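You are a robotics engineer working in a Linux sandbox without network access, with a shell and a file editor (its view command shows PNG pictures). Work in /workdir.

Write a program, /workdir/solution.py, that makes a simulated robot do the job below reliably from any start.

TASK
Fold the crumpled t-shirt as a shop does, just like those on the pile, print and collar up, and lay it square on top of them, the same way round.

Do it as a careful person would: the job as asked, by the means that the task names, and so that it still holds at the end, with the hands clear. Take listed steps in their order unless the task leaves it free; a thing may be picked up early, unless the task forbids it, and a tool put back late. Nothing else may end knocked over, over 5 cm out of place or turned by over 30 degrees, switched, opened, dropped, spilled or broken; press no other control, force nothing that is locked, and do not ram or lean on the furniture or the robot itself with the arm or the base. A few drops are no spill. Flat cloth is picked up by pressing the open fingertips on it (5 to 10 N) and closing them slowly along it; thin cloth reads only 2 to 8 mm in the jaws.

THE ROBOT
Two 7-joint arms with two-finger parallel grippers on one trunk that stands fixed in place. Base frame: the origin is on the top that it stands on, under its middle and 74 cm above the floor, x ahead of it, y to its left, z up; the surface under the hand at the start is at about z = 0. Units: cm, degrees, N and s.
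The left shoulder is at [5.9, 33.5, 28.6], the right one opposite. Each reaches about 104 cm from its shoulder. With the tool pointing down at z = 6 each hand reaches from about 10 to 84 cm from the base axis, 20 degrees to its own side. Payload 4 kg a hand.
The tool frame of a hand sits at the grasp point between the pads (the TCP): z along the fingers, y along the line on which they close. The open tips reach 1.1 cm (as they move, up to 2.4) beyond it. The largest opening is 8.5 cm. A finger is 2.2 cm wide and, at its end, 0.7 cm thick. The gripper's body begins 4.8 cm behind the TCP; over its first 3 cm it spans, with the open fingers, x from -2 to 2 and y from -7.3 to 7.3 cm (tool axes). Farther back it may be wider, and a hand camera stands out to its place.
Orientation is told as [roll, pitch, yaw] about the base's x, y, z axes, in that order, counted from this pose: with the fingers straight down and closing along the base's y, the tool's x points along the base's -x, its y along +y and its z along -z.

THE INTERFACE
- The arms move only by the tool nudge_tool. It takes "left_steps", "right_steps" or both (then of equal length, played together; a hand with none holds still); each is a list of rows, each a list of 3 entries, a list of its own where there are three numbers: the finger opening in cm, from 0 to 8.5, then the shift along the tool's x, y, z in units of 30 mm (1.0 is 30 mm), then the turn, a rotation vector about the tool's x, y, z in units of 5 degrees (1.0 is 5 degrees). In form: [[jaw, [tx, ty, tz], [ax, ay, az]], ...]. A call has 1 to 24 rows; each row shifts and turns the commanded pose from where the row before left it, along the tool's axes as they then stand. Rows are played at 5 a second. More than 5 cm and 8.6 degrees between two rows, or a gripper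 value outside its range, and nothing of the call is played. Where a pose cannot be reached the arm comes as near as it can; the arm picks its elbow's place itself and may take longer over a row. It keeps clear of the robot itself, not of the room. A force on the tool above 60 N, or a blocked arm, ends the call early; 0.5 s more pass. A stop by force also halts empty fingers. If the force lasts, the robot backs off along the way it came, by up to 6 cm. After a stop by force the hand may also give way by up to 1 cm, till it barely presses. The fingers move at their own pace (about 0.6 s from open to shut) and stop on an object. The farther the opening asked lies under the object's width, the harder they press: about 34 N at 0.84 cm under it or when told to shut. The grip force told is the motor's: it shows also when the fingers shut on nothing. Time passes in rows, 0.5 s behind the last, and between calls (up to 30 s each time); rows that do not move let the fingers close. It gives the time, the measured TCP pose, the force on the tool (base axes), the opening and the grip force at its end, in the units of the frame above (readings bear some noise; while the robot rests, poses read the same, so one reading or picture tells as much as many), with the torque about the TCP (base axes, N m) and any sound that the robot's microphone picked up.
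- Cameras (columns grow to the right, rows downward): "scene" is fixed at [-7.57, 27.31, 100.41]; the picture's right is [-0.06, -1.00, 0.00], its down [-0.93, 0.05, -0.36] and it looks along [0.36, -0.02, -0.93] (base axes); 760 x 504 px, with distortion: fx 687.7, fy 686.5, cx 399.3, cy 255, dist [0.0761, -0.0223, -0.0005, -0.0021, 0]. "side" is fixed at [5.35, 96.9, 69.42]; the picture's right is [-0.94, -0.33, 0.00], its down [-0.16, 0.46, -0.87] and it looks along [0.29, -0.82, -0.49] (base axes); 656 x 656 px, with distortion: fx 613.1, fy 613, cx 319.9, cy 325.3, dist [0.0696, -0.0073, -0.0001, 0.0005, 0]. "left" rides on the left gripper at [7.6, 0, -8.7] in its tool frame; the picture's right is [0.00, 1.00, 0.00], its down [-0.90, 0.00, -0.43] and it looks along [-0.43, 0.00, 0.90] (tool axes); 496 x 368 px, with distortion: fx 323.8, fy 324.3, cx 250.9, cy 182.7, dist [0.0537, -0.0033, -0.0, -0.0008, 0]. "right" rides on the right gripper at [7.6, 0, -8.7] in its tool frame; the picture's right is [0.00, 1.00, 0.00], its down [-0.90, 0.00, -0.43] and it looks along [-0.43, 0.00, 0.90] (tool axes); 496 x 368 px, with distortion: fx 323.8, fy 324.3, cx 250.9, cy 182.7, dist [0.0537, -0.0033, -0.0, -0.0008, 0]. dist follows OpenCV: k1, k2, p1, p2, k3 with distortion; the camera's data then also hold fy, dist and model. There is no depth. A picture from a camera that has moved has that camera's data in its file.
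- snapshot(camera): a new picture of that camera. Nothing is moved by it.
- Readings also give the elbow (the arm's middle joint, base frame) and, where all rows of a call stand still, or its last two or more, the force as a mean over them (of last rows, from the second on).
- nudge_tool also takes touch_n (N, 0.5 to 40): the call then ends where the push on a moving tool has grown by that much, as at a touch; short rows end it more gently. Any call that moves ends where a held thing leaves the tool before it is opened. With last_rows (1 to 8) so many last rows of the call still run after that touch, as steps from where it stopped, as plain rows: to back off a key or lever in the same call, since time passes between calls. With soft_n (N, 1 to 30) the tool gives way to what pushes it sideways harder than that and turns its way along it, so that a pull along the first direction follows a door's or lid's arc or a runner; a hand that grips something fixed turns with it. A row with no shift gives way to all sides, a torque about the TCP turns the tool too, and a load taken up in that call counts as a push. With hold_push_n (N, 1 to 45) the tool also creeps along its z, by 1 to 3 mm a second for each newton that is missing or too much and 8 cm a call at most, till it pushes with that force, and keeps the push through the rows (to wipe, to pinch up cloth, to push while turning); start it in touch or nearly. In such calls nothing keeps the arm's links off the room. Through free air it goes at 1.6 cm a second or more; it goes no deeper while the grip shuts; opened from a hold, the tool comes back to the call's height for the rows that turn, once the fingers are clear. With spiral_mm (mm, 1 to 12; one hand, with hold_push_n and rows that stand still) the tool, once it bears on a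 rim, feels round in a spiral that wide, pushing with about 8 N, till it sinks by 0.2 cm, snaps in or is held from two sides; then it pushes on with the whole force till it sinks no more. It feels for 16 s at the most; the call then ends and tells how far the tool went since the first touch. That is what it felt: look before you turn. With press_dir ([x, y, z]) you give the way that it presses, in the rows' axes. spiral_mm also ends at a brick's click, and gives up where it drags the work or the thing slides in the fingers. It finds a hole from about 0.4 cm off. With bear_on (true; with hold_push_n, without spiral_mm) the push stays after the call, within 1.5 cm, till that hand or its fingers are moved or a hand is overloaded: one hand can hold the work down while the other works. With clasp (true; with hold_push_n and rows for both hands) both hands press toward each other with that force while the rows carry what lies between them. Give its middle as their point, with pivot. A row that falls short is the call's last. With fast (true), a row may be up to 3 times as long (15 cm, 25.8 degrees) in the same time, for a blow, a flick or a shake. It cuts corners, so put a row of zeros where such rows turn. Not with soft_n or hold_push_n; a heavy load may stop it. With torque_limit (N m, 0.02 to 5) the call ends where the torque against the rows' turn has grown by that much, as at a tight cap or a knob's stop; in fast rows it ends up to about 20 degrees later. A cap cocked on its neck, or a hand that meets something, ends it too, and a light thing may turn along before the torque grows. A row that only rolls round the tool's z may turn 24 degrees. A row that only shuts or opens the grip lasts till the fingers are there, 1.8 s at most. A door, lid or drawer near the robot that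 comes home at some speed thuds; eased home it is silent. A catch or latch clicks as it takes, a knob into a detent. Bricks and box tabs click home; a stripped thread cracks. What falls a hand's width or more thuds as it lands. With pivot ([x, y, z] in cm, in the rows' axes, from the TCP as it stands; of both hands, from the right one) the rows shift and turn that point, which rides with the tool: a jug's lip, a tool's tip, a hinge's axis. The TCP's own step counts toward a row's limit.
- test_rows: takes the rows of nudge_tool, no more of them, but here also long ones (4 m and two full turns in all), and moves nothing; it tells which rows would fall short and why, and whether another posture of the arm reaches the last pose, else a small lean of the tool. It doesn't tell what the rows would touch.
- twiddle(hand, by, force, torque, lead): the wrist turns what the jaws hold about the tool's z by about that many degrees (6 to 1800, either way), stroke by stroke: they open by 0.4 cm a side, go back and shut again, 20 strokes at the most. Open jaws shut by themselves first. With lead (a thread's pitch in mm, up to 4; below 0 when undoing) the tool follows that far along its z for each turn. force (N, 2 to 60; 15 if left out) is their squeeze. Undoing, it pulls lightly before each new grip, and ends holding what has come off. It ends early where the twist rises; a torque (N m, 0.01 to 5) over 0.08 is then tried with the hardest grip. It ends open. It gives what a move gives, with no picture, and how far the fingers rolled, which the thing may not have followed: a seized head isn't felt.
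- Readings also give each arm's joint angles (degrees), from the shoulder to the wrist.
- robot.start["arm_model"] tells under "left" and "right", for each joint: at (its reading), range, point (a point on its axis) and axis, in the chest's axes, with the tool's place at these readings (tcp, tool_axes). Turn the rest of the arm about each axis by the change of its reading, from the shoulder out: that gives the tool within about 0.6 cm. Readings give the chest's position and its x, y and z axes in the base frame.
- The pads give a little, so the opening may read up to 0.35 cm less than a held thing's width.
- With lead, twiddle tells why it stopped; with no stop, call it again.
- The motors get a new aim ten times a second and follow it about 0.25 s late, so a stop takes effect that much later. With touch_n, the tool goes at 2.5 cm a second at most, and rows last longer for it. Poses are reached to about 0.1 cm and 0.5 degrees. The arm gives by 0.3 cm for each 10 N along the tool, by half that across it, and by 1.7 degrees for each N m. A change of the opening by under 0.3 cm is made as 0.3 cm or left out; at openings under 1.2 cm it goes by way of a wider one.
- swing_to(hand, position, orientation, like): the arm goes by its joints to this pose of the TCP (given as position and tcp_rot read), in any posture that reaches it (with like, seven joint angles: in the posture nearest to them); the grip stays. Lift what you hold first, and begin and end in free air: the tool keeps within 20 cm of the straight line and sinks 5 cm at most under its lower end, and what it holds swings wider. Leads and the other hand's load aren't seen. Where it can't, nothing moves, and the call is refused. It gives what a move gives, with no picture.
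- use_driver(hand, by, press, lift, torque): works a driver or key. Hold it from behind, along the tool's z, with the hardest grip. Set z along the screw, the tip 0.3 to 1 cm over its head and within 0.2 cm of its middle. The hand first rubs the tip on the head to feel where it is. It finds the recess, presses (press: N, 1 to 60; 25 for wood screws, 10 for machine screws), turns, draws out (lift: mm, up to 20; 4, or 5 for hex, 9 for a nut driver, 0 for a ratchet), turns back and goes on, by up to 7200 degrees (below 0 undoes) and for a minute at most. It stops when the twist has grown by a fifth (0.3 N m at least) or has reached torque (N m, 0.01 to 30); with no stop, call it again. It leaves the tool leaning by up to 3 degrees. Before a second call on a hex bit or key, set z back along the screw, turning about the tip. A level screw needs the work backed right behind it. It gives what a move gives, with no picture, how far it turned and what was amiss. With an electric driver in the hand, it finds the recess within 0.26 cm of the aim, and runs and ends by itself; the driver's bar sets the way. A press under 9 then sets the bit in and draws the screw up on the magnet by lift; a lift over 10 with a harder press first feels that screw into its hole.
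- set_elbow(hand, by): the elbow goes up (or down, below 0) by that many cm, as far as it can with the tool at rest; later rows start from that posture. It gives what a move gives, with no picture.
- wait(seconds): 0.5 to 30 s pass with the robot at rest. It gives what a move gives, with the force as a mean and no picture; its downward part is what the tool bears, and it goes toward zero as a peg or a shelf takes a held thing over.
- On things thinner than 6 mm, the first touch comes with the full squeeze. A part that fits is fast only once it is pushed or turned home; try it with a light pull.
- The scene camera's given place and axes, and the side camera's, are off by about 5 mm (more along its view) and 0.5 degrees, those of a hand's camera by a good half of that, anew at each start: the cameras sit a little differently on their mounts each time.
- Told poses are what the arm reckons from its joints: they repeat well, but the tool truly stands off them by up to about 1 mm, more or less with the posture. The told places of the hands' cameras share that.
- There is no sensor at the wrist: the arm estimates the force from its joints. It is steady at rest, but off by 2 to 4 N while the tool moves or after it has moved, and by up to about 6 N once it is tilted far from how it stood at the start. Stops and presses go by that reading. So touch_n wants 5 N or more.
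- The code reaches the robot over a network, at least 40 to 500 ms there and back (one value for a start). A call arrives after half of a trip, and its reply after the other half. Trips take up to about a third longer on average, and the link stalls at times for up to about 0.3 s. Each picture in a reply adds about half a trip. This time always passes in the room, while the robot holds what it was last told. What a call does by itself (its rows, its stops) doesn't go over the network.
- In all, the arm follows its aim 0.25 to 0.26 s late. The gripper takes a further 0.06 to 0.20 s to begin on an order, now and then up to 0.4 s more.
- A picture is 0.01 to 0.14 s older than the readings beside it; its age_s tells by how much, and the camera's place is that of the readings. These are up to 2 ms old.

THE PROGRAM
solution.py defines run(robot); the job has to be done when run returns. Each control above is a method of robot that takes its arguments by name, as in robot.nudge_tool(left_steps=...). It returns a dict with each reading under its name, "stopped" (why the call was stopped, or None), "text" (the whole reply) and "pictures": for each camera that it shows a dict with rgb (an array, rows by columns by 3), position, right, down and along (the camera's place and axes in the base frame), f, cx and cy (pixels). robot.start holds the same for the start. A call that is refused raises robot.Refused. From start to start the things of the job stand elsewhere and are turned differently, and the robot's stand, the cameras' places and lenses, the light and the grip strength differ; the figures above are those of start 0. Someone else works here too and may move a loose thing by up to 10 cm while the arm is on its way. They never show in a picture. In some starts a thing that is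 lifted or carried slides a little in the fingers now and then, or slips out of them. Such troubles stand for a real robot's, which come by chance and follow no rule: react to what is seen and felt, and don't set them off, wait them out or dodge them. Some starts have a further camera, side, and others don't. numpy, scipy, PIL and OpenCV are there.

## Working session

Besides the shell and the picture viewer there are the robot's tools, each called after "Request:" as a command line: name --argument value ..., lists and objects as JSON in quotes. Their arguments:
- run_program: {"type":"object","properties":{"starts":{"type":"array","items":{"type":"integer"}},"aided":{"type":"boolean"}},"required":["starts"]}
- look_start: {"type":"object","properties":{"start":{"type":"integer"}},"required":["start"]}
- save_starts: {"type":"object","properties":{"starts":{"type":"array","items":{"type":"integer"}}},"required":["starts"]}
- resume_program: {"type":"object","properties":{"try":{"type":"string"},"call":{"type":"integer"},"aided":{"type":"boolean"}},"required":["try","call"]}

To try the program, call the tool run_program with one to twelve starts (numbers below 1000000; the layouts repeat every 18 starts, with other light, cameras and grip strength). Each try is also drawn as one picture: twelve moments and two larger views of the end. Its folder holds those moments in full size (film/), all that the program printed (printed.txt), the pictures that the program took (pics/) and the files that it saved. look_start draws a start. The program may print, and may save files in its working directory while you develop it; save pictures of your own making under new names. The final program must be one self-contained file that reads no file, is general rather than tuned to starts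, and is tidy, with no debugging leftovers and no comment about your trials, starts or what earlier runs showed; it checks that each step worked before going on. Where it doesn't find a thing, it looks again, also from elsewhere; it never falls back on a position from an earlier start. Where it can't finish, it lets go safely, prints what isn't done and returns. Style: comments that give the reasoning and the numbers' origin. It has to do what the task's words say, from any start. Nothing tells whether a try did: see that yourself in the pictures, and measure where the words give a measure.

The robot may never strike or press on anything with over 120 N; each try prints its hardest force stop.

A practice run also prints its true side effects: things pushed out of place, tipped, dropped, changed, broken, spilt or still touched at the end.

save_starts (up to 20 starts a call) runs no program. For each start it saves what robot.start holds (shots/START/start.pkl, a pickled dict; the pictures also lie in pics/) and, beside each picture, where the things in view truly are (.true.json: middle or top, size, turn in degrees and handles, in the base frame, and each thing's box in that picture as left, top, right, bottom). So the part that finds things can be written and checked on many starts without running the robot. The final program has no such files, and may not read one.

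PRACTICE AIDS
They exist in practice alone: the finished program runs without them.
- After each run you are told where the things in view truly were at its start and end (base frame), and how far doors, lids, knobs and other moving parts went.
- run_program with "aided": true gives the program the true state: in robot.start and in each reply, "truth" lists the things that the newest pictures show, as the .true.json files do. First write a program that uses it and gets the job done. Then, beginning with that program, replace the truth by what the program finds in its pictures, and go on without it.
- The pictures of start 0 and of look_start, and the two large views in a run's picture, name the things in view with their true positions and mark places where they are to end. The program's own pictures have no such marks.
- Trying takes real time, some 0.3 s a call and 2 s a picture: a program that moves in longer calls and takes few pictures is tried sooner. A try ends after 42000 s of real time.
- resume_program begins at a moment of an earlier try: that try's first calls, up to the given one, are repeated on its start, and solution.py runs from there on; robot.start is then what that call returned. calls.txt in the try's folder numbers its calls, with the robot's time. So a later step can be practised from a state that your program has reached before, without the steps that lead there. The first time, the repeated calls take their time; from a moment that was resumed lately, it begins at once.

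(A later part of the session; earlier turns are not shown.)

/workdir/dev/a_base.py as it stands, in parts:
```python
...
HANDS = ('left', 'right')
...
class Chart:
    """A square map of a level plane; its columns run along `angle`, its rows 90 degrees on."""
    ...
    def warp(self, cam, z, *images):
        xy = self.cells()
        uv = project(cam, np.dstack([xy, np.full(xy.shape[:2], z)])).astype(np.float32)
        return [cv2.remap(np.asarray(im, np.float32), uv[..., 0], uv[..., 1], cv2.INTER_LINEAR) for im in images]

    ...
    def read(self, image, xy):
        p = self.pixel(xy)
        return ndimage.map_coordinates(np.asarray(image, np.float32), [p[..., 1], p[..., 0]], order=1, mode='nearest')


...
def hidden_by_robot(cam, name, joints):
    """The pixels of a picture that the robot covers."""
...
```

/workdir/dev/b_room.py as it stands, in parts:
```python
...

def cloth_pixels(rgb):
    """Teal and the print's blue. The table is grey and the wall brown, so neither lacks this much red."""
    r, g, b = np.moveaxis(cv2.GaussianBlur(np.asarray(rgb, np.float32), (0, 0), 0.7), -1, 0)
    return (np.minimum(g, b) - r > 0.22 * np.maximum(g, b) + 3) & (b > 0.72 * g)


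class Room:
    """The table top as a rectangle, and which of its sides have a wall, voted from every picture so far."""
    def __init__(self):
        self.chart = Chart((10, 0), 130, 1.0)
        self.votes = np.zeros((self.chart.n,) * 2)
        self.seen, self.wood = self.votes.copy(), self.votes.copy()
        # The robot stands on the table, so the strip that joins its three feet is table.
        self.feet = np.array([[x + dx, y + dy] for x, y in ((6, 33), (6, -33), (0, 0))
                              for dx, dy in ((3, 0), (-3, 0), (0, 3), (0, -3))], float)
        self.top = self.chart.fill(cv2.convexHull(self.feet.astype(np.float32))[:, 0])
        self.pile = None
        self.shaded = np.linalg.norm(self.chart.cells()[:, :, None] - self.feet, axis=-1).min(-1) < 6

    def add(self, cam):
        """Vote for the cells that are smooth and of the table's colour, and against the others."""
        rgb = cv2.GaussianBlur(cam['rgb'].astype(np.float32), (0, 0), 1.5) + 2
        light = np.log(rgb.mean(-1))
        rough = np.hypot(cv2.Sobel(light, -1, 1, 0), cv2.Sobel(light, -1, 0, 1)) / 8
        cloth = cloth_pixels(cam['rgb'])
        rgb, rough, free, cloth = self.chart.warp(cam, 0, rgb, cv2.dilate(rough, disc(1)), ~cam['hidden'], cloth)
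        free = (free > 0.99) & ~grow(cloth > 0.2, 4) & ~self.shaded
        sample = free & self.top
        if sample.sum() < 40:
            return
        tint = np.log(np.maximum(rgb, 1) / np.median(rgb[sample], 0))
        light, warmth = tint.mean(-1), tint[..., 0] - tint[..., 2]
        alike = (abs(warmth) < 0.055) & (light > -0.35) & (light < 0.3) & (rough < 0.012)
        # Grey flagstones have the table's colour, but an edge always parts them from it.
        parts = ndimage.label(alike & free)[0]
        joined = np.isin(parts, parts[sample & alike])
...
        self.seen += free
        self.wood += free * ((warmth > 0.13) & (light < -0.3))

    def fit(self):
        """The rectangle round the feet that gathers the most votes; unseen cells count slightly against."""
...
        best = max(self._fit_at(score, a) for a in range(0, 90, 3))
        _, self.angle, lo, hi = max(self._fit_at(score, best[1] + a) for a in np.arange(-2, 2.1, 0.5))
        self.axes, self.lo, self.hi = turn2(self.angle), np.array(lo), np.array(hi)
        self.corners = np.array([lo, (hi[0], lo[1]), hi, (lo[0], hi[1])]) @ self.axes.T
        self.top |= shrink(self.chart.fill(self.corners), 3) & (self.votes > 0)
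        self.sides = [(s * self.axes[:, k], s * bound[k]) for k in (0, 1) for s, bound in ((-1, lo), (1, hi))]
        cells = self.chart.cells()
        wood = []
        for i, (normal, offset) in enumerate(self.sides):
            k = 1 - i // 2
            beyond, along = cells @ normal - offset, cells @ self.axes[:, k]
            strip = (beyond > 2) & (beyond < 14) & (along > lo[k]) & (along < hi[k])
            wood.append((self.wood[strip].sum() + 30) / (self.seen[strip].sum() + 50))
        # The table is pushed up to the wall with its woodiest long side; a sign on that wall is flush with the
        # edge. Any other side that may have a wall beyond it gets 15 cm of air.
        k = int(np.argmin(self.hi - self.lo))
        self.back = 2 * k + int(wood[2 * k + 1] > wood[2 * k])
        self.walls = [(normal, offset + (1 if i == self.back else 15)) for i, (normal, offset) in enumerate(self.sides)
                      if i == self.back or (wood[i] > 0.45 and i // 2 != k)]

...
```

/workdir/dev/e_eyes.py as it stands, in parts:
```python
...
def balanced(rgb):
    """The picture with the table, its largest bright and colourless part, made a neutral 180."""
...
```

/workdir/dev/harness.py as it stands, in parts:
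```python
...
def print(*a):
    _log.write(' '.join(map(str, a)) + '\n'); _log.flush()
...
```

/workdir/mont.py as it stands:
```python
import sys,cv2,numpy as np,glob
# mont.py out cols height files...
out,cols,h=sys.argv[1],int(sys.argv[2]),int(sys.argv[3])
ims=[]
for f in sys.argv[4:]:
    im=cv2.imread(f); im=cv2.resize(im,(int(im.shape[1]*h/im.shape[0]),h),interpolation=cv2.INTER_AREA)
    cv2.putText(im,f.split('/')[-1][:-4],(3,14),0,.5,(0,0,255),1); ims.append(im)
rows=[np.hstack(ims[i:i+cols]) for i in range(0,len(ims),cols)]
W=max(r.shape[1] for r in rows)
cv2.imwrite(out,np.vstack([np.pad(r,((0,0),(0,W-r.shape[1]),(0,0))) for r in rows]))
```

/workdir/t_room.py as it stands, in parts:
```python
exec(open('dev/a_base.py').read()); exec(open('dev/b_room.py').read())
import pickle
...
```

Request:
run_program --starts '[0,1,2,4,6,8,10,11,13,14,15,16]' --aided true

```text
start 0: the program ran to its end; ended at 14 s after 6 calls; force stops 0; side effects: none; picture: runs/007_start0/film.png
truly, at the start (base frame, cm): teal t-shirt middle [16.8, 13.5, 2.6], its own corners (two of the hem, then the upper outer ends) [[18.7, 13.1, 0.1], [14.5, 18.3, 0.1], [11.8, 21.6, 0.5], [24.4, 7.2, 0.1]], the middle of its top edge [15.2, 24.9, 0.1], 24% lying open; folded teal t-shirt middle [20.2, -14.3, 5.2], turned -108.0 degrees; folded teal t-shirt middle [19.9, -14.6, 3.1], turned -107.0 degrees; folded teal t-shirt middle [20.3, -15.1, 1.0], turned -109.0 degrees
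truly, at the end (base frame, cm): teal t-shirt middle [16.8, 13.5, 2.6], its own corners (two of the hem, then the upper outer ends) [[18.7, 13.1, 0.1], [14.5, 18.3, 0.1], [11.8, 21.6, 0.5], [24.4, 7.2, 0.1]], the middle of its top edge [15.2, 24.9, 0.1], 24% lying open

start 1: the program ran to its end; ended at 15 s after 6 calls; force stops 0; side effects: none; picture: runs/007_start1/film.png
truly, at the start (base frame, cm): teal t-shirt middle [24.6, -16.5, 2.6], its own corners (two of the hem, then the upper outer ends) [[26.2, -15.4, 0.1], [19.6, -14.8, 0.1], [15.3, -14.5, 0.5], [34.5, -15.4, 0.1]], the middle of its top edge [15.2, -9.8, 0.1], 24% lying open; folded teal t-shirt middle [35.6, -44.8, 5.2], turned -79.0 degrees; folded teal t-shirt middle [35.1, -44.7, 3.1], turned -77.0 degrees; folded teal t-shirt middle [35.8, -45.2, 1.0], turned -80.0 degrees
truly, at the end (base frame, cm): teal t-shirt middle [24.6, -16.5, 2.6], its own corners (two of the hem, then the upper outer ends) [[26.2, -15.4, 0.1], [19.6, -14.8, 0.1], [15.3, -14.5, 0.5], [34.5, -15.4, 0.1]], the middle of its top edge [15.2, -9.8, 0.1], 24% lying open; folded teal t-shirt middle [35.6, -44.8, 5.2], turned -79.0 degrees; folded teal t-shirt middle [35.1, -44.7, 3.1], turned -77.0 degrees; folded teal t-shirt middle [35.8, -45.2, 1.0], turned -80.0 degrees

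start 2: the program ran to its end; ended at 40 s after 10 calls; force stops 0; side effects: none; picture: runs/007_start2/film.png
truly, at the start (base frame, cm): teal t-shirt middle [21.7, -20.6, 2.6], its own corners (two of the hem, then the upper outer ends) [[23.5, -21.2, 0.1], [19.8, -15.6, 0.1], [17.5, -12.1, 0.5], [28.6, -27.6, 0.1]], the middle of its top edge [21.1, -9.1, 0.1], 24% lying open; folded teal t-shirt middle [15.6, -53.4, 5.2], turned -93.0 degrees; folded teal t-shirt middle [15.5, -53.6, 3.1], turned -92.0 degrees; folded teal t-shirt middle [16.0, -54.4, 1.0], turned -94.0 degrees
truly, at the end (base frame, cm): teal t-shirt middle [21.7, -20.6, 2.6], its own corners (two of the hem, then the upper outer ends) [[23.5, -21.2, 0.1], [19.8, -15.6, 0.1], [17.5, -12.1, 0.5], [28.6, -27.6, 0.1]], the middle of its top edge [21.1, -9.1, 0.1], 24% lying open; folded teal t-shirt middle [15.6, -53.4, 5.2], turned -93.0 degrees; folded teal t-shirt middle [15.5, -53.6, 3.1], turned -92.0 degrees

start 4: the program ran to its end; ended at 20 s after 7 calls; force stops 0; side effects: none; picture: runs/007_start4/film.png
truly, at the start (base frame, cm): teal t-shirt middle [16.1, -12.0, 2.6], its own corners (two of the hem, then the upper outer ends) [[17.7, -12.9, 0.1], [15.2, -6.7, 0.1], [13.5, -2.9, 0.5], [21.6, -20.2, 0.1]], the middle of its top edge [17.7, -0.6, 0.1], 24% lying open; folded teal t-shirt middle [17.6, -52.3, 5.2], turned -105.0 degrees; folded teal t-shirt middle [17.4, -52.7, 3.1], turned -104.0 degrees; folded teal t-shirt middle [17.8, -53.2, 1.0], turned -107.0 degrees
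truly, at the end (base frame, cm): teal t-shirt middle [16.1, -12.0, 2.6], its own corners (two of the hem, then the upper outer ends) [[17.7, -12.9, 0.1], [15.2, -6.7, 0.1], [13.5, -2.9, 0.5], [21.6, -20.2, 0.1]], the middle of its top edge [17.7, -0.6, 0.1], 24% lying open; folded teal t-shirt middle [17.6, -52.3, 5.2], turned -105.0 degrees; folded teal t-shirt middle [17.4, -52.7, 3.1], turned -104.0 degrees; folded teal t-shirt middle [17.8, -53.2, 1.0], turned -107.0 degrees

start 6: the program ran to its end; ended at 32 s after 7 calls; force stops 0; side effects: none; picture: runs/007_start6/film.png
truly, at the start (base frame, cm): teal t-shirt middle [20.4, -7.0, 2.6], its own corners (two of the hem, then the upper outer ends) [[21.8, -8.2, 0.1], [20.7, -1.6, 0.1], [20.0, 2.5, 0.5], [23.8, -16.2, 0.1]], the middle of its top edge [24.5, 3.8, 0.1], 24% lying open; folded teal t-shirt middle [27.6, -33.4, 5.2], turned -70.0 degrees; folded teal t-shirt middle [27.5, -33.6, 3.1], turned -69.0 degrees; folded teal t-shirt middle [28.3, -33.7, 1.0], turned -72.0 degrees
truly, at the end (base frame, cm): teal t-shirt middle [20.4, -7.0, 2.6], its own corners (two of the hem, then the upper outer ends) [[21.8, -8.2, 0.1], [20.7, -1.6, 0.1], [20.0, 2.5, 0.5], [23.8, -16.2, 0.1]], the middle of its top edge [24.5, 3.8, 0.1], 24% lying open

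start 8: the program ran to its end; ended at 24 s after 7 calls; force stops 0; side effects: none; picture: runs/007_start8/film.png
truly, at the start (base frame, cm): teal t-shirt middle [20.0, -15.1, 2.6], its own corners (two of the hem, then the upper outer ends) [[21.9, -14.6, 0.1], [15.8, -11.8, 0.1], [12.0, -10.1, 0.5], [29.6, -17.3, 0.1]], the middle of its top edge [13.5, -5.6, 0.1], 24% lying open; folded teal t-shirt middle [40.9, -27.6, 5.2], turned -15.0 degrees; folded teal t-shirt middle [41.1, -28.1, 3.1], turned -14.0 degrees; folded teal t-shirt middle [41.9, -27.7, 1.0], turned -17.0 degrees
truly, at the end (base frame, cm): teal t-shirt middle [20.0, -15.1, 2.6], its own corners (two of the hem, then the upper outer ends) [[21.9, -14.6, 0.1], [15.8, -11.8, 0.1], [12.0, -10.1, 0.5], [29.6, -17.3, 0.1]], the middle of its top edge [13.5, -5.6, 0.1], 24% lying open; folded teal t-shirt middle [40.9, -27.6, 5.2], turned -15.0 degrees; folded teal t-shirt middle [41.1, -28.1, 3.1], turned -14.0 degrees; folded teal t-shirt middle [41.9, -27.7, 1.0], turned -17.0 degrees

start 10: the program ran to its end; ended at 19 s after 6 calls; force stops 0; side effects: none; picture: runs/007_start10/film.png
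truly, at the start (base frame, cm): teal t-shirt middle [18.5, -18.8, 2.6], its own corners (two of the hem, then the upper outer ends) [[20.4, -18.8, 0.1], [15.2, -14.6, 0.1], [11.8, -12.0, 0.5], [27.3, -23.3, 0.1]], the middle of its top edge [14.4, -8.1, 0.1], 24% lying open; folded teal t-shirt middle [36.2, -43.2, 5.2], turned -26.0 degrees; folded teal t-shirt middle [36.2, -43.3, 3.1], turned -25.0 degrees; folded teal t-shirt middle [36.9, -42.8, 1.0], turned -28.0 degrees
truly, at the end (base frame, cm): teal t-shirt middle [18.5, -18.8, 2.6], its own corners (two of the hem, then the upper outer ends) [[20.4, -18.8, 0.1], [15.2, -14.6, 0.1], [11.8, -12.0, 0.5], [27.3, -23.3, 0.1]], the middle of its top edge [14.4, -8.1, 0.1], 24% lying open; folded teal t-shirt middle [36.2, -43.2, 5.2], turned -26.0 degrees; folded teal t-shirt middle [36.2, -43.3, 3.1], turned -25.0 degrees; folded teal t-shirt middle [36.9, -42.8, 1.0], turned -28.0 degrees

start 11: the program ran to its end; ended at 14 s after 6 calls; force stops 0; side effects: none; picture: runs/007_start11/film.png
truly, at the start (base frame, cm): teal t-shirt middle [22.5, -19.8, 2.6], its own corners (two of the hem, then the upper outer ends) [[23.8, -18.5, 0.1], [17.2, -19.3, 0.1], [13.0, -20.0, 0.5], [31.8, -16.6, 0.1]], the middle of its top edge [11.9, -15.4, 0.1], 24% lying open; folded teal t-shirt middle [51.9, -43.3, 5.2], turned -22.0 degrees; folded teal t-shirt middle [52.1, -43.7, 3.1], turned -21.0 degrees; folded teal t-shirt middle [52.7, -43.1, 1.0], turned -24.0 degrees
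truly, at the end (base frame, cm): teal t-shirt middle [22.5, -19.8, 2.6], its own corners (two of the hem, then the upper outer ends) [[23.8, -18.5, 0.1], [17.2, -19.3, 0.1], [13.0, -20.0, 0.5], [31.8, -16.6, 0.1]], the middle of its top edge [11.9, -15.4, 0.1], 24% lying open; folded teal t-shirt middle [51.9, -43.3, 5.2], turned -22.0 degrees; folded teal t-shirt middle [52.1, -43.7, 3.1], turned -21.0 degrees; folded teal t-shirt middle [52.7, -43.1, 1.0], turned -24.0 degrees

start 13: the program ran to its end; ended at 16 s after 6 calls; force stops 0; side effects: none; picture: runs/007_start13/film.png
truly, at the start (base frame, cm): teal t-shirt middle [23.8, -21.1, 2.6], its own corners (two of the hem, then the upper outer ends) [[25.1, -19.7, 0.1], [18.5, -20.8, 0.1], [14.3, -21.6, 0.5], [33.0, -17.6, 0.1]], the middle of its top edge [13.1, -17.0, 0.1], 24% lying open; folded teal t-shirt middle [38.2, -44.5, 5.2], turned -34.0 degrees; folded teal t-shirt middle [37.8, -44.2, 3.1], turned -33.0 degrees; folded teal t-shirt middle [38.7, -43.9, 1.0], turned -36.0 degrees
truly, at the end (base frame, cm): teal t-shirt middle [23.8, -21.1, 2.6], its own corners (two of the hem, then the upper outer ends) [[25.1, -19.7, 0.1], [18.5, -20.8, 0.1], [14.3, -21.6, 0.5], [33.0, -17.6, 0.1]], the middle of its top edge [13.1, -17.0, 0.1], 24% lying open; folded teal t-shirt middle [38.2, -44.5, 5.2], turned -34.0 degrees; folded teal t-shirt middle [37.8, -44.2, 3.1], turned -33.0 degrees; folded teal t-shirt middle [38.7, -43.9, 1.0], turned -36.0 degrees

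start 14: the program ran to its end; ended at 19 s after 7 calls; force stops 0; side effects: none; picture: runs/007_start14/film.png
truly, at the start (base frame, cm): teal t-shirt middle [11.9, 15.0, 2.6], its own corners (two of the hem, then the upper outer ends) [[10.0, 15.4, 0.1], [14.2, 10.2, 0.1], [16.8, 6.9, 0.5], [4.3, 21.4, 0.1]], the middle of its top edge [13.5, 3.6, 0.1], 24% lying open
truly, at the end (base frame, cm): teal t-shirt middle [11.9, 15.0, 2.6], its own corners (two of the hem, then the upper outer ends) [[10.0, 15.4, 0.1], [14.2, 10.2, 0.1], [16.8, 6.9, 0.5], [4.3, 21.4, 0.1]], the middle of its top edge [13.5, 3.6, 0.1], 24% lying open; folded teal t-shirt middle [0.9, 52.1, 5.2], turned 74.0 degrees; folded teal t-shirt middle [1.2, 52.5, 3.1], turned 75.0 degrees; folded teal t-shirt middle [0.7, 53.0, 1.0], turned 72.0 degrees

start 15: the program ran to its end; ended at 25 s after 7 calls; force stops 0; side effects: none; picture: runs/007_start15/film.png
truly, at the start (base frame, cm): teal t-shirt middle [22.7, -21.2, 2.6], its own corners (two of the hem, then the upper outer ends) [[24.6, -21.5, 0.1], [20.1, -16.6, 0.1], [17.2, -13.5, 0.5], [30.7, -27.0, 0.1]], the middle of its top edge [20.3, -10.0, 0.1], 24% lying open; folded teal t-shirt middle [15.6, -59.5, 5.2], turned -108.0 degrees; folded teal t-shirt middle [15.3, -59.7, 3.1], turned -107.0 degrees; folded teal t-shirt middle [15.7, -60.2, 1.0], turned -110.0 degrees
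truly, at the end (base frame, cm): teal t-shirt middle [22.7, -21.2, 2.6], its own corners (two of the hem, then the upper outer ends) [[24.6, -21.5, 0.1], [20.1, -16.6, 0.1], [17.2, -13.5, 0.5], [30.7, -27.0, 0.1]], the middle of its top edge [20.3, -10.0, 0.1], 24% lying open

start 16: the program ran to its end; ended at 0 s after 0 calls; force stops 0; side effects: none; picture: runs/007_start16/film.png
truly, at the start (base frame, cm): teal t-shirt middle [10.3, -16.1, 2.6], its own corners (two of the hem, then the upper outer ends) [[12.2, -15.8, 0.1], [6.5, -12.4, 0.1], [2.8, -10.3, 0.5], [19.6, -19.3, 0.1]], the middle of its top edge [4.8, -6.0, 0.1], 24% lying open; folded teal t-shirt middle [38.2, -35.4, 5.2], turned -12.0 degrees; folded teal t-shirt middle [38.4, -35.9, 3.1], turned -11.0 degrees; folded teal t-shirt middle [39.1, -35.4, 1.0], turned -14.0 degrees
truly, at the end (base frame, cm): teal t-shirt middle [10.3, -16.1, 2.6], its own corners (two of the hem, then the upper outer ends) [[12.2, -15.8, 0.1], [6.5, -12.4, 0.1], [2.8, -10.3, 0.5], [19.6, -19.3, 0.1]], the middle of its top edge [4.8, -6.0, 0.1], 24% lying open; folded teal t-shirt middle [38.2, -35.4, 5.2], turned -12.0 degrees; folded teal t-shirt middle [38.4, -35.9, 3.1], turned -11.0 degrees; folded teal t-shirt middle [39.1, -35.4, 1.0], turned -14.0 degrees
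"solution.py", line 685, in run
    try: _run(_Spy(robot))
         ~~~~^^^^^^^^^^^^^
  File "solution.py", line 645, in run
    look_at(arms, patch(np.array(heap[:2]), 25)); room.fit(); print(room.angle, room.lo, room.hi)
    ~~~~~~~^^^^^^^^^^^^^^^^^^^^^^^^^^^^^^^^^^^^^
  File "solution.py", line 632, in look_at
    raise Trouble('no place to look from')
<run_path>.Trouble: no place to look from
```

```bash
cd /workdir; cat runs/007_start2/log.txt | grep -v snapshot | cut -c1-200 | head -30; for i in 0 1 4 6 8 10 11 13 14 15 16; do echo "$i $(grep -c REFUSED runs/007_start$i/log.txt) $(grep -v '^  ' runs/007_start$i/log.txt | tail -1) $(grep -o 'real=[0-9]*' runs/007_start$i/log.txt | tail -1)"; done; head -1 runs/007_start16/log.txt;  python3 mont.py view/a.png 6 230 $(for i in 0 1 2 4 8 13 14 15; do ls runs/007_start$i/pics/*.png | grep -v 000_; done)
```

```text
0.0 [ -6. -87.] [61. 41.]
   #1 swing_to {'hand': 'right', 'like': [25.0, -20.0, 0.0, 98.0, -22.0, 101.0, 92.0]} t=13.7 real=9 
        right [16.12, -15.64, 46.12] [3.1, 21.4, -58.6] F [1.0, -1.7, 2.6] gap 8.52 0.2 q [26, -20, 1, 98, -22, 101, 91]
0.0 [ -5. -87.] [61. 41.]
   #3 swing_to {'hand': 'right', 'like': [85.0, -8.0, 0.0, 78.0, 0.0, 108.0, 91.0]} t=17.6 real=14 
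        right [8.21, -8.39, 50.02] [2.0, 0.2, -4.2] F [1.2, -0.2, 2.3] gap 8.52 0.0 q [82, -8, -2, 78, 0, 108, 92]
   #4 swing_to {'hand': 'right', 'like': [85.0, 41.0, 0.0, 51.0, -24.0, 52.0, 45.0]} t=21.2 real=17 
        right [2.89, 44.67, 36.58] [7.4, 41.7, -55.5] F [0.1, -0.9, 1.7] gap 8.52 0.1 q [84, 41, -1, 51, -23, 52, 45]
0.0 [ -5. -87.] [61. 41.]
   #6 swing_to {'hand': 'right', 'like': [83.0, -8.0, 0.0, 78.0, 0.0, 108.0, 45.0]} t=25.3 real=21 
        right [8.9, -8.44, 50.06] [1.4, 1.7, -51.9] F [-1.4, 0.5, 1.0] gap 8.52 0.0 q [77, -8, -4, 78, -1, 108, 46]
   #7 swing_to {'hand': 'right', 'like': [0.0, -10.0, 0.0, 100.0, 0.0, 90.0, 0.0]} t=29.6 real=23 
        right [30.08, -33.0, 39.02] [-0.1, -0.1, -180.0] F [-0.9, 2.4, 1.6] gap 8.52 0.1 q [2, -10, 2, 100, 0, 90, 0]
   #8 swing_to {'hand': 'left', 'like': [93.0, -12.0, 0.0, 100.0, 0.0, 92.0, 138.0]} t=33.0 real=26 
        left [4.75, 10.42, 39.88] [0.1, 0.0, -51.2] F [1.9, -1.6, -1.9] gap 8.52 0.1 q [91, -12, -2, 100, 0, 92, 139]
   #9 swing_to {'hand': 'left', 'like': [158.0, -33.0, 0.0, 117.0, -22.0, 90.0, 15.0]} t=39.8 real=30 
        left [-8.53, 39.71, 38.55] [19.9, 11.2, 7.6] F [-0.6, -2.5, 1.8] gap 8.52 0.1 q [154, -33, -1, 117, -23, 92, 18]
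0.0 [ -5. -87.] [61. 41.]
0 0 0.0 [-10. -44.] [57. 77.] real=14
1 0 44.5 [-24. -95.] [43. 31.] real=16
4 0 0.0 [-10. -81.] [56. 45.] real=20
6 0 1.0 [ -4. -75.] [61. 49.] real=27
8 0 45.0 [-25. -90.] [42. 36.] real=22
10 0 45.5 [-25. -96.] [42. 30.] real=18
11 0 45.0 [-25. -95.] [42. 29.] real=15
13 0 44.5 [-24. -93.] [41. 30.] real=17
14 0 0.0 [-37. -42.] [30. 81.] real=19
15 0 0.0 [ -4. -86.] [62. 41.] real=23
16 0  
44.5 [-29. -85.] [30. 40.]
```

View /workdir/view/a.png

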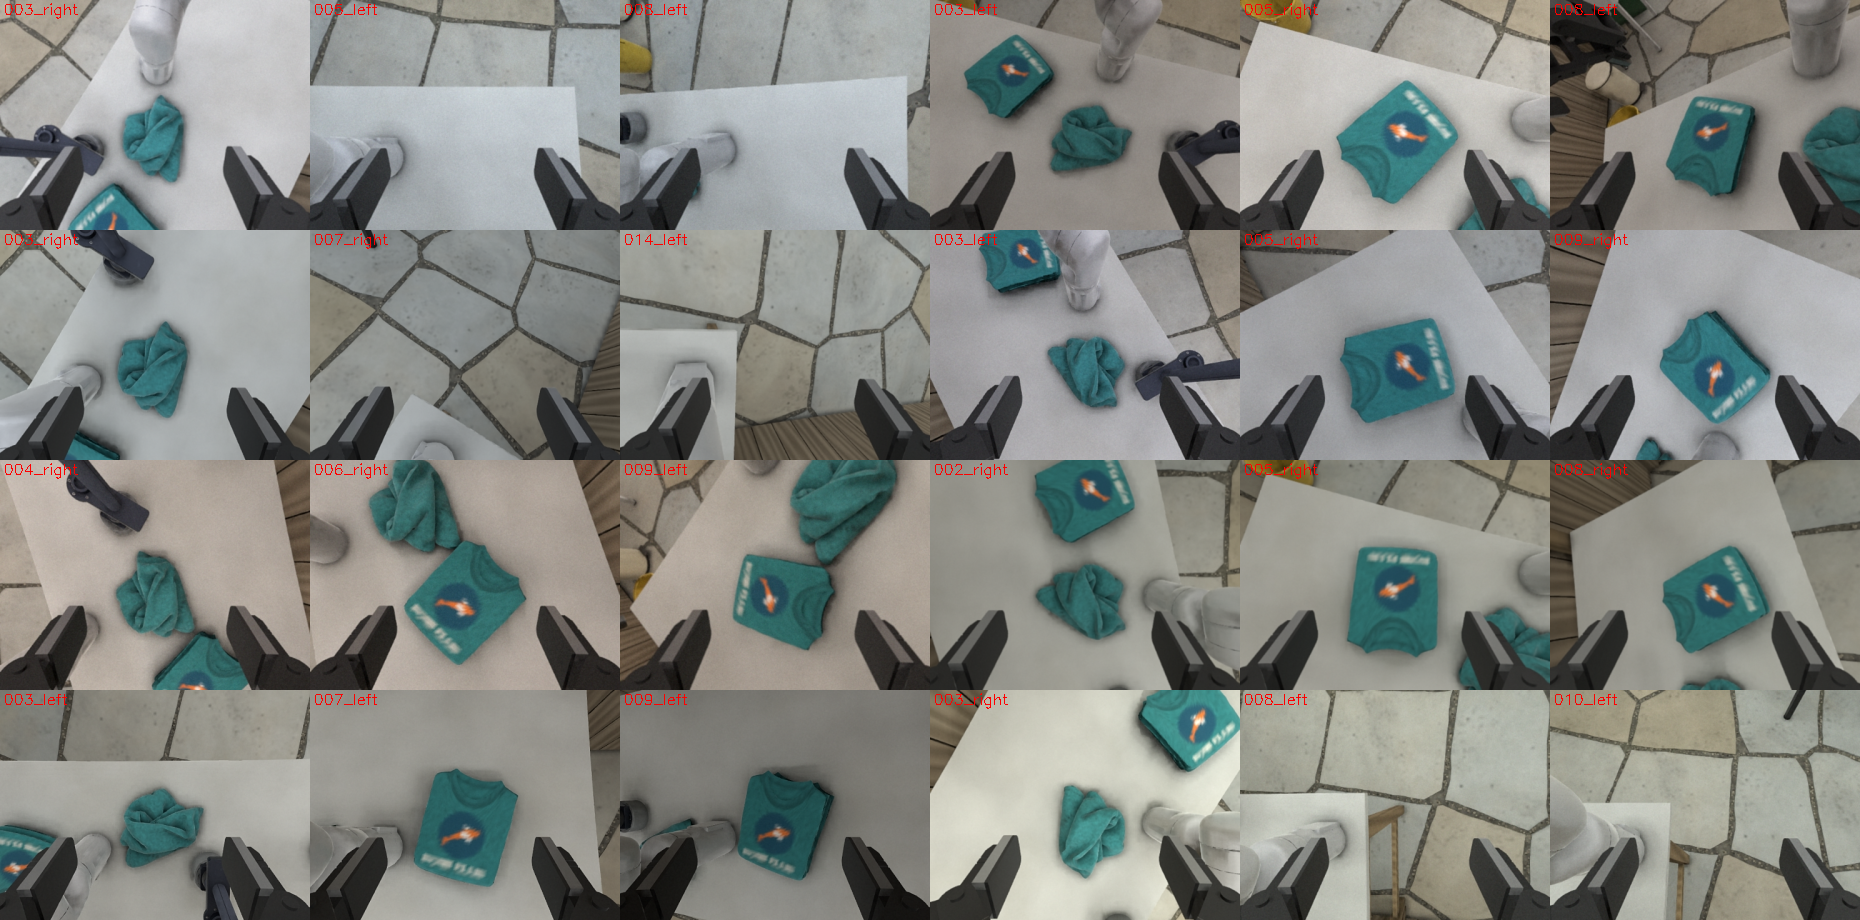

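```bash
cd /workdir; python3 - <<'EOF'
s=open('dev/b_room.py').read()
s=s.replace("""        self.votes = np.zeros((self.chart.n,) * 2)
        self.seen, self.wood = self.votes.copy(), self.votes.copy()
""","""        self.seen, self.alike, self.joined, self.wood = np.zeros((4, self.chart.n, self.chart.n))
""")
s=s.replace("""        joined = np.isin(parts, parts[sample & alike])
        self.votes += free * np.where(joined, 1., np.where(alike, 0.3, -8.))
""","""        self.joined += np.isin(parts, parts[sample & alike])
        self.alike += free & alike
""")
s=s.replace("score = np.where(self.seen > 0, self.votes / np.maximum(self.seen, 1), -0.05)","score = np.select([self.seen == 0, 2 * self.alike < self.seen, self.joined > 0], [-0.05, -8, 1], 0.3)")
s=s.replace("& (self.votes > 0)","& (score > 0)")
s=s.replace('''def cloth_pixels(rgb):
    """Teal and the print's blue. The table is grey and the wall brown, so neither lacks this much red."""
    r, g, b = np.moveaxis(cv2.GaussianBlur(np.asarray(rgb, np.float32), (0, 0), 0.7), -1, 0)
    return (np.minimum(g, b) - r > 0.22 * np.maximum(g, b) + 3) & (b > 0.72 * g)
''','''def cloth_pixels(rgb):
    """Teal and the print's blue. The table is grey and the wall brown, so neither lacks this much red."""
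    r, g, b = np.moveaxis(cv2.GaussianBlur(np.asarray(rgb, np.float32), (0, 0), 0.7), -1, 0)
    return ((g + b) / 2 - r > 0.24 * np.maximum(g, b) + 3) & (b > 0.75 * g)
''')
open('dev/b_room.py','w').write(s)
EOF
cat > dv.py <<'EOF'
import glob,pickle
for _f in sorted(glob.glob('/workdir/dev/[a-h]_*.py')): exec(open(_f).read())
def loadcam(f):
    c=pickle.load(open(f,'rb')); h,w=c['rgb'].shape[:2]
    c['hidden']=np.unpackbits(c['hidden'])[:h*w].reshape(h,w)>0; c['rgb']=c['rgb'].astype(np.float32); return c
def startcams(i):
    d=pickle.load(open(f'/workdir/shots/{i}/start.pkl','rb')); J={h:d[h+'_joint angles'] for h in HANDS}
    return {c:dict(p,rgb=balanced(p['rgb']),hidden=hidden_by_robot(p,c,J)) for c,p in d['pictures'].items()}
def tile(ims,cols,f):
    h=max(i.shape[0] for i in ims); w=max(i.shape[1] for i in ims)
    ims=[np.pad(np.clip(i,0,255).astype(np.uint8),((0,h-i.shape[0]),(0,w-i.shape[1]),(0,0))) for i in ims]
    ims+= [ims[0]*0]*(-len(ims)%cols)
    cv2.imwrite(f,np.vstack([np.hstack(ims[i:i+cols]) for i in range(0,len(ims),cols)])[:,:,::-1])
EOF
cat > t_pile0.py <<'EOF'
from dv import *
ims=[]
for i in (1,4,8,10,11,13,14):
  for f in sorted(glob.glob(f'runs/007_start{i}/cam*.pkl'))[1:2]:
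    c=loadcam(f); t=[t for t in c['truth'] if 'folded' in t['name']][0]
    ch=Chart(t['centre'][:2],15,8,t['yaw']); im,=ch.warp(c,6.0,c['rgb'])
    px=lambda x,y: im[int(120+8*y)-2:int(120+8*y)+3,int(120+8*x)-2:int(120+8*x)+3].mean((0,1)).round()
    print(i,c['position'],px(-7,3),px(0,1.5),px(0,-2),px(0,-8.5),px(-13,0),px(0,7))
    for k in range(0,240,40): cv2.line(im,(k,0),(k,6),(255,0,0)); cv2.line(im,(0,k),(6,k),(255,0,0))
    cv2.rectangle(im,(int(120-9.45*8),int(120-11.45*8)),(int(120+9.45*8),int(120+11.45*8)),(255,0,255))
    ims.append(im)
tile(ims,7,'view/a.png')
for i in range(18):
  o=[]
  for names in (('scene','left','right'),('scene','side','left','right')):
    r=Room(); C=startcams(i)
    for n in names: r.add(C[n]); r.fit()
    o+=[r.angle,r.lo,r.hi,r.back]
  print(i,*o)
EOF
python3 t_pile0.py
```

```text
1 [ 35.49 -44.88  47.87] [ 53. 122. 127.] [ 39.  86. 109.] [234. 220. 211.] [ 97. 147. 150.] [170. 173. 174.] [ 50. 114. 120.]
4 [ 17.57 -52.33  47.9 ] [ 48. 117. 122.] [ 33.  79. 102.] [218. 190. 179.] [ 87. 137. 139.] [162. 163. 163.] [ 46. 111. 117.]
8 [ 40.96 -27.57  47.84] [ 49. 117. 122.] [ 38.  86. 109.] [237. 211. 202.] [114. 154. 156.] [123. 126. 126.] [ 46. 107. 112.]
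10 [ 36.33 -43.23  47.88] [ 51. 123. 128.] [ 40.  87. 111.] [208. 152. 123.] [153. 179. 179.] [176. 178. 176.] [ 49. 114. 119.]
11 [ 51.96 -43.35  47.9 ] [ 48. 117. 121.] [33. 77. 98.] [218. 179. 160.] [ 86. 134. 136.] [176. 178. 179.] [ 43. 106. 110.]
13 [ 38.23 -44.59  47.84] [ 50. 122. 127.] [ 37.  85. 109.] [228. 180. 157.] [102. 148. 150.] [179. 182. 181.] [ 46. 110. 115.]
14 [ 1.97 51.89 47.94] [ 48. 114. 119.] [ 37.  84. 105.] [236. 205. 190.] [145. 173. 174.] [153. 153. 152.] [ 49. 115. 121.]
0 0.0 [ -6. -37.] [58. 78.] 1 0.0 [-11. -44.] [57. 78.] 1
1 44.0 [-24. -95.] [44. 21.] 1 44.0 [-23. -95.] [44. 30.] 1
2 0.0 [ -6. -87.] [63. 41.] 1 0.0 [ -6. -87.] [61. 41.] 1
3 0.0 [ -5. -66.] [63. 63.] 1 0.0 [ -5. -66.] [63. 63.] 1
4 0.0 [-10. -76.] [58. 45.] 1 0.0 [-11. -81.] [56. 45.] 1
5 0.0 [ -5. -56.] [63. 73.] 1 -1.0 [ -5. -53.] [62. 73.] 1
6 1.0 [ -4. -75.] [62. 35.] 1 1.0 [ -4. -75.] [62. 49.] 1
7 0.0 [ -5. -51.] [62. 72.] 1 0.0 [ -5. -56.] [62. 72.] 1
8 45.0 [-25. -53.] [39. 37.] 1 44.5 [-25. -90.] [43. 36.] 1
9 0.0 [ -4. -86.] [62. 41.] 1 0.0 [ -4. -81.] [63. 41.] 1
10 45.5 [-25. -96.] [42. 32.] 1 45.0 [-25. -96.] [42. 30.] 1
11 45.0 [-25. -96.] [42. 27.] 1 45.0 [-25. -96.] [42. 29.] 1
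12 0.0 [ -5. -65.] [63. 56.] 1 0.0 [ -5. -64.] [62. 59.] 1
13 44.0 [-24. -96.] [43. 30.] 1 44.5 [-25. -96.] [42. 30.] 1
14 0.0 [-37. -46.] [31. 81.] 0 0.0 [-37. -42.] [30. 81.] 0
15 0.0 [ -4. -86.] [63. 43.] 1 0.0 [ -4. -86.] [63. 41.] 1
16 44.5 [-29. -85.] [39. 42.] 1 44.5 [-29. -85.] [38. 40.] 1
17 -1.0 [ -4. -53.] [62. 73.] 1 -1.0 [ -5. -53.] [62. 73.] 1
```

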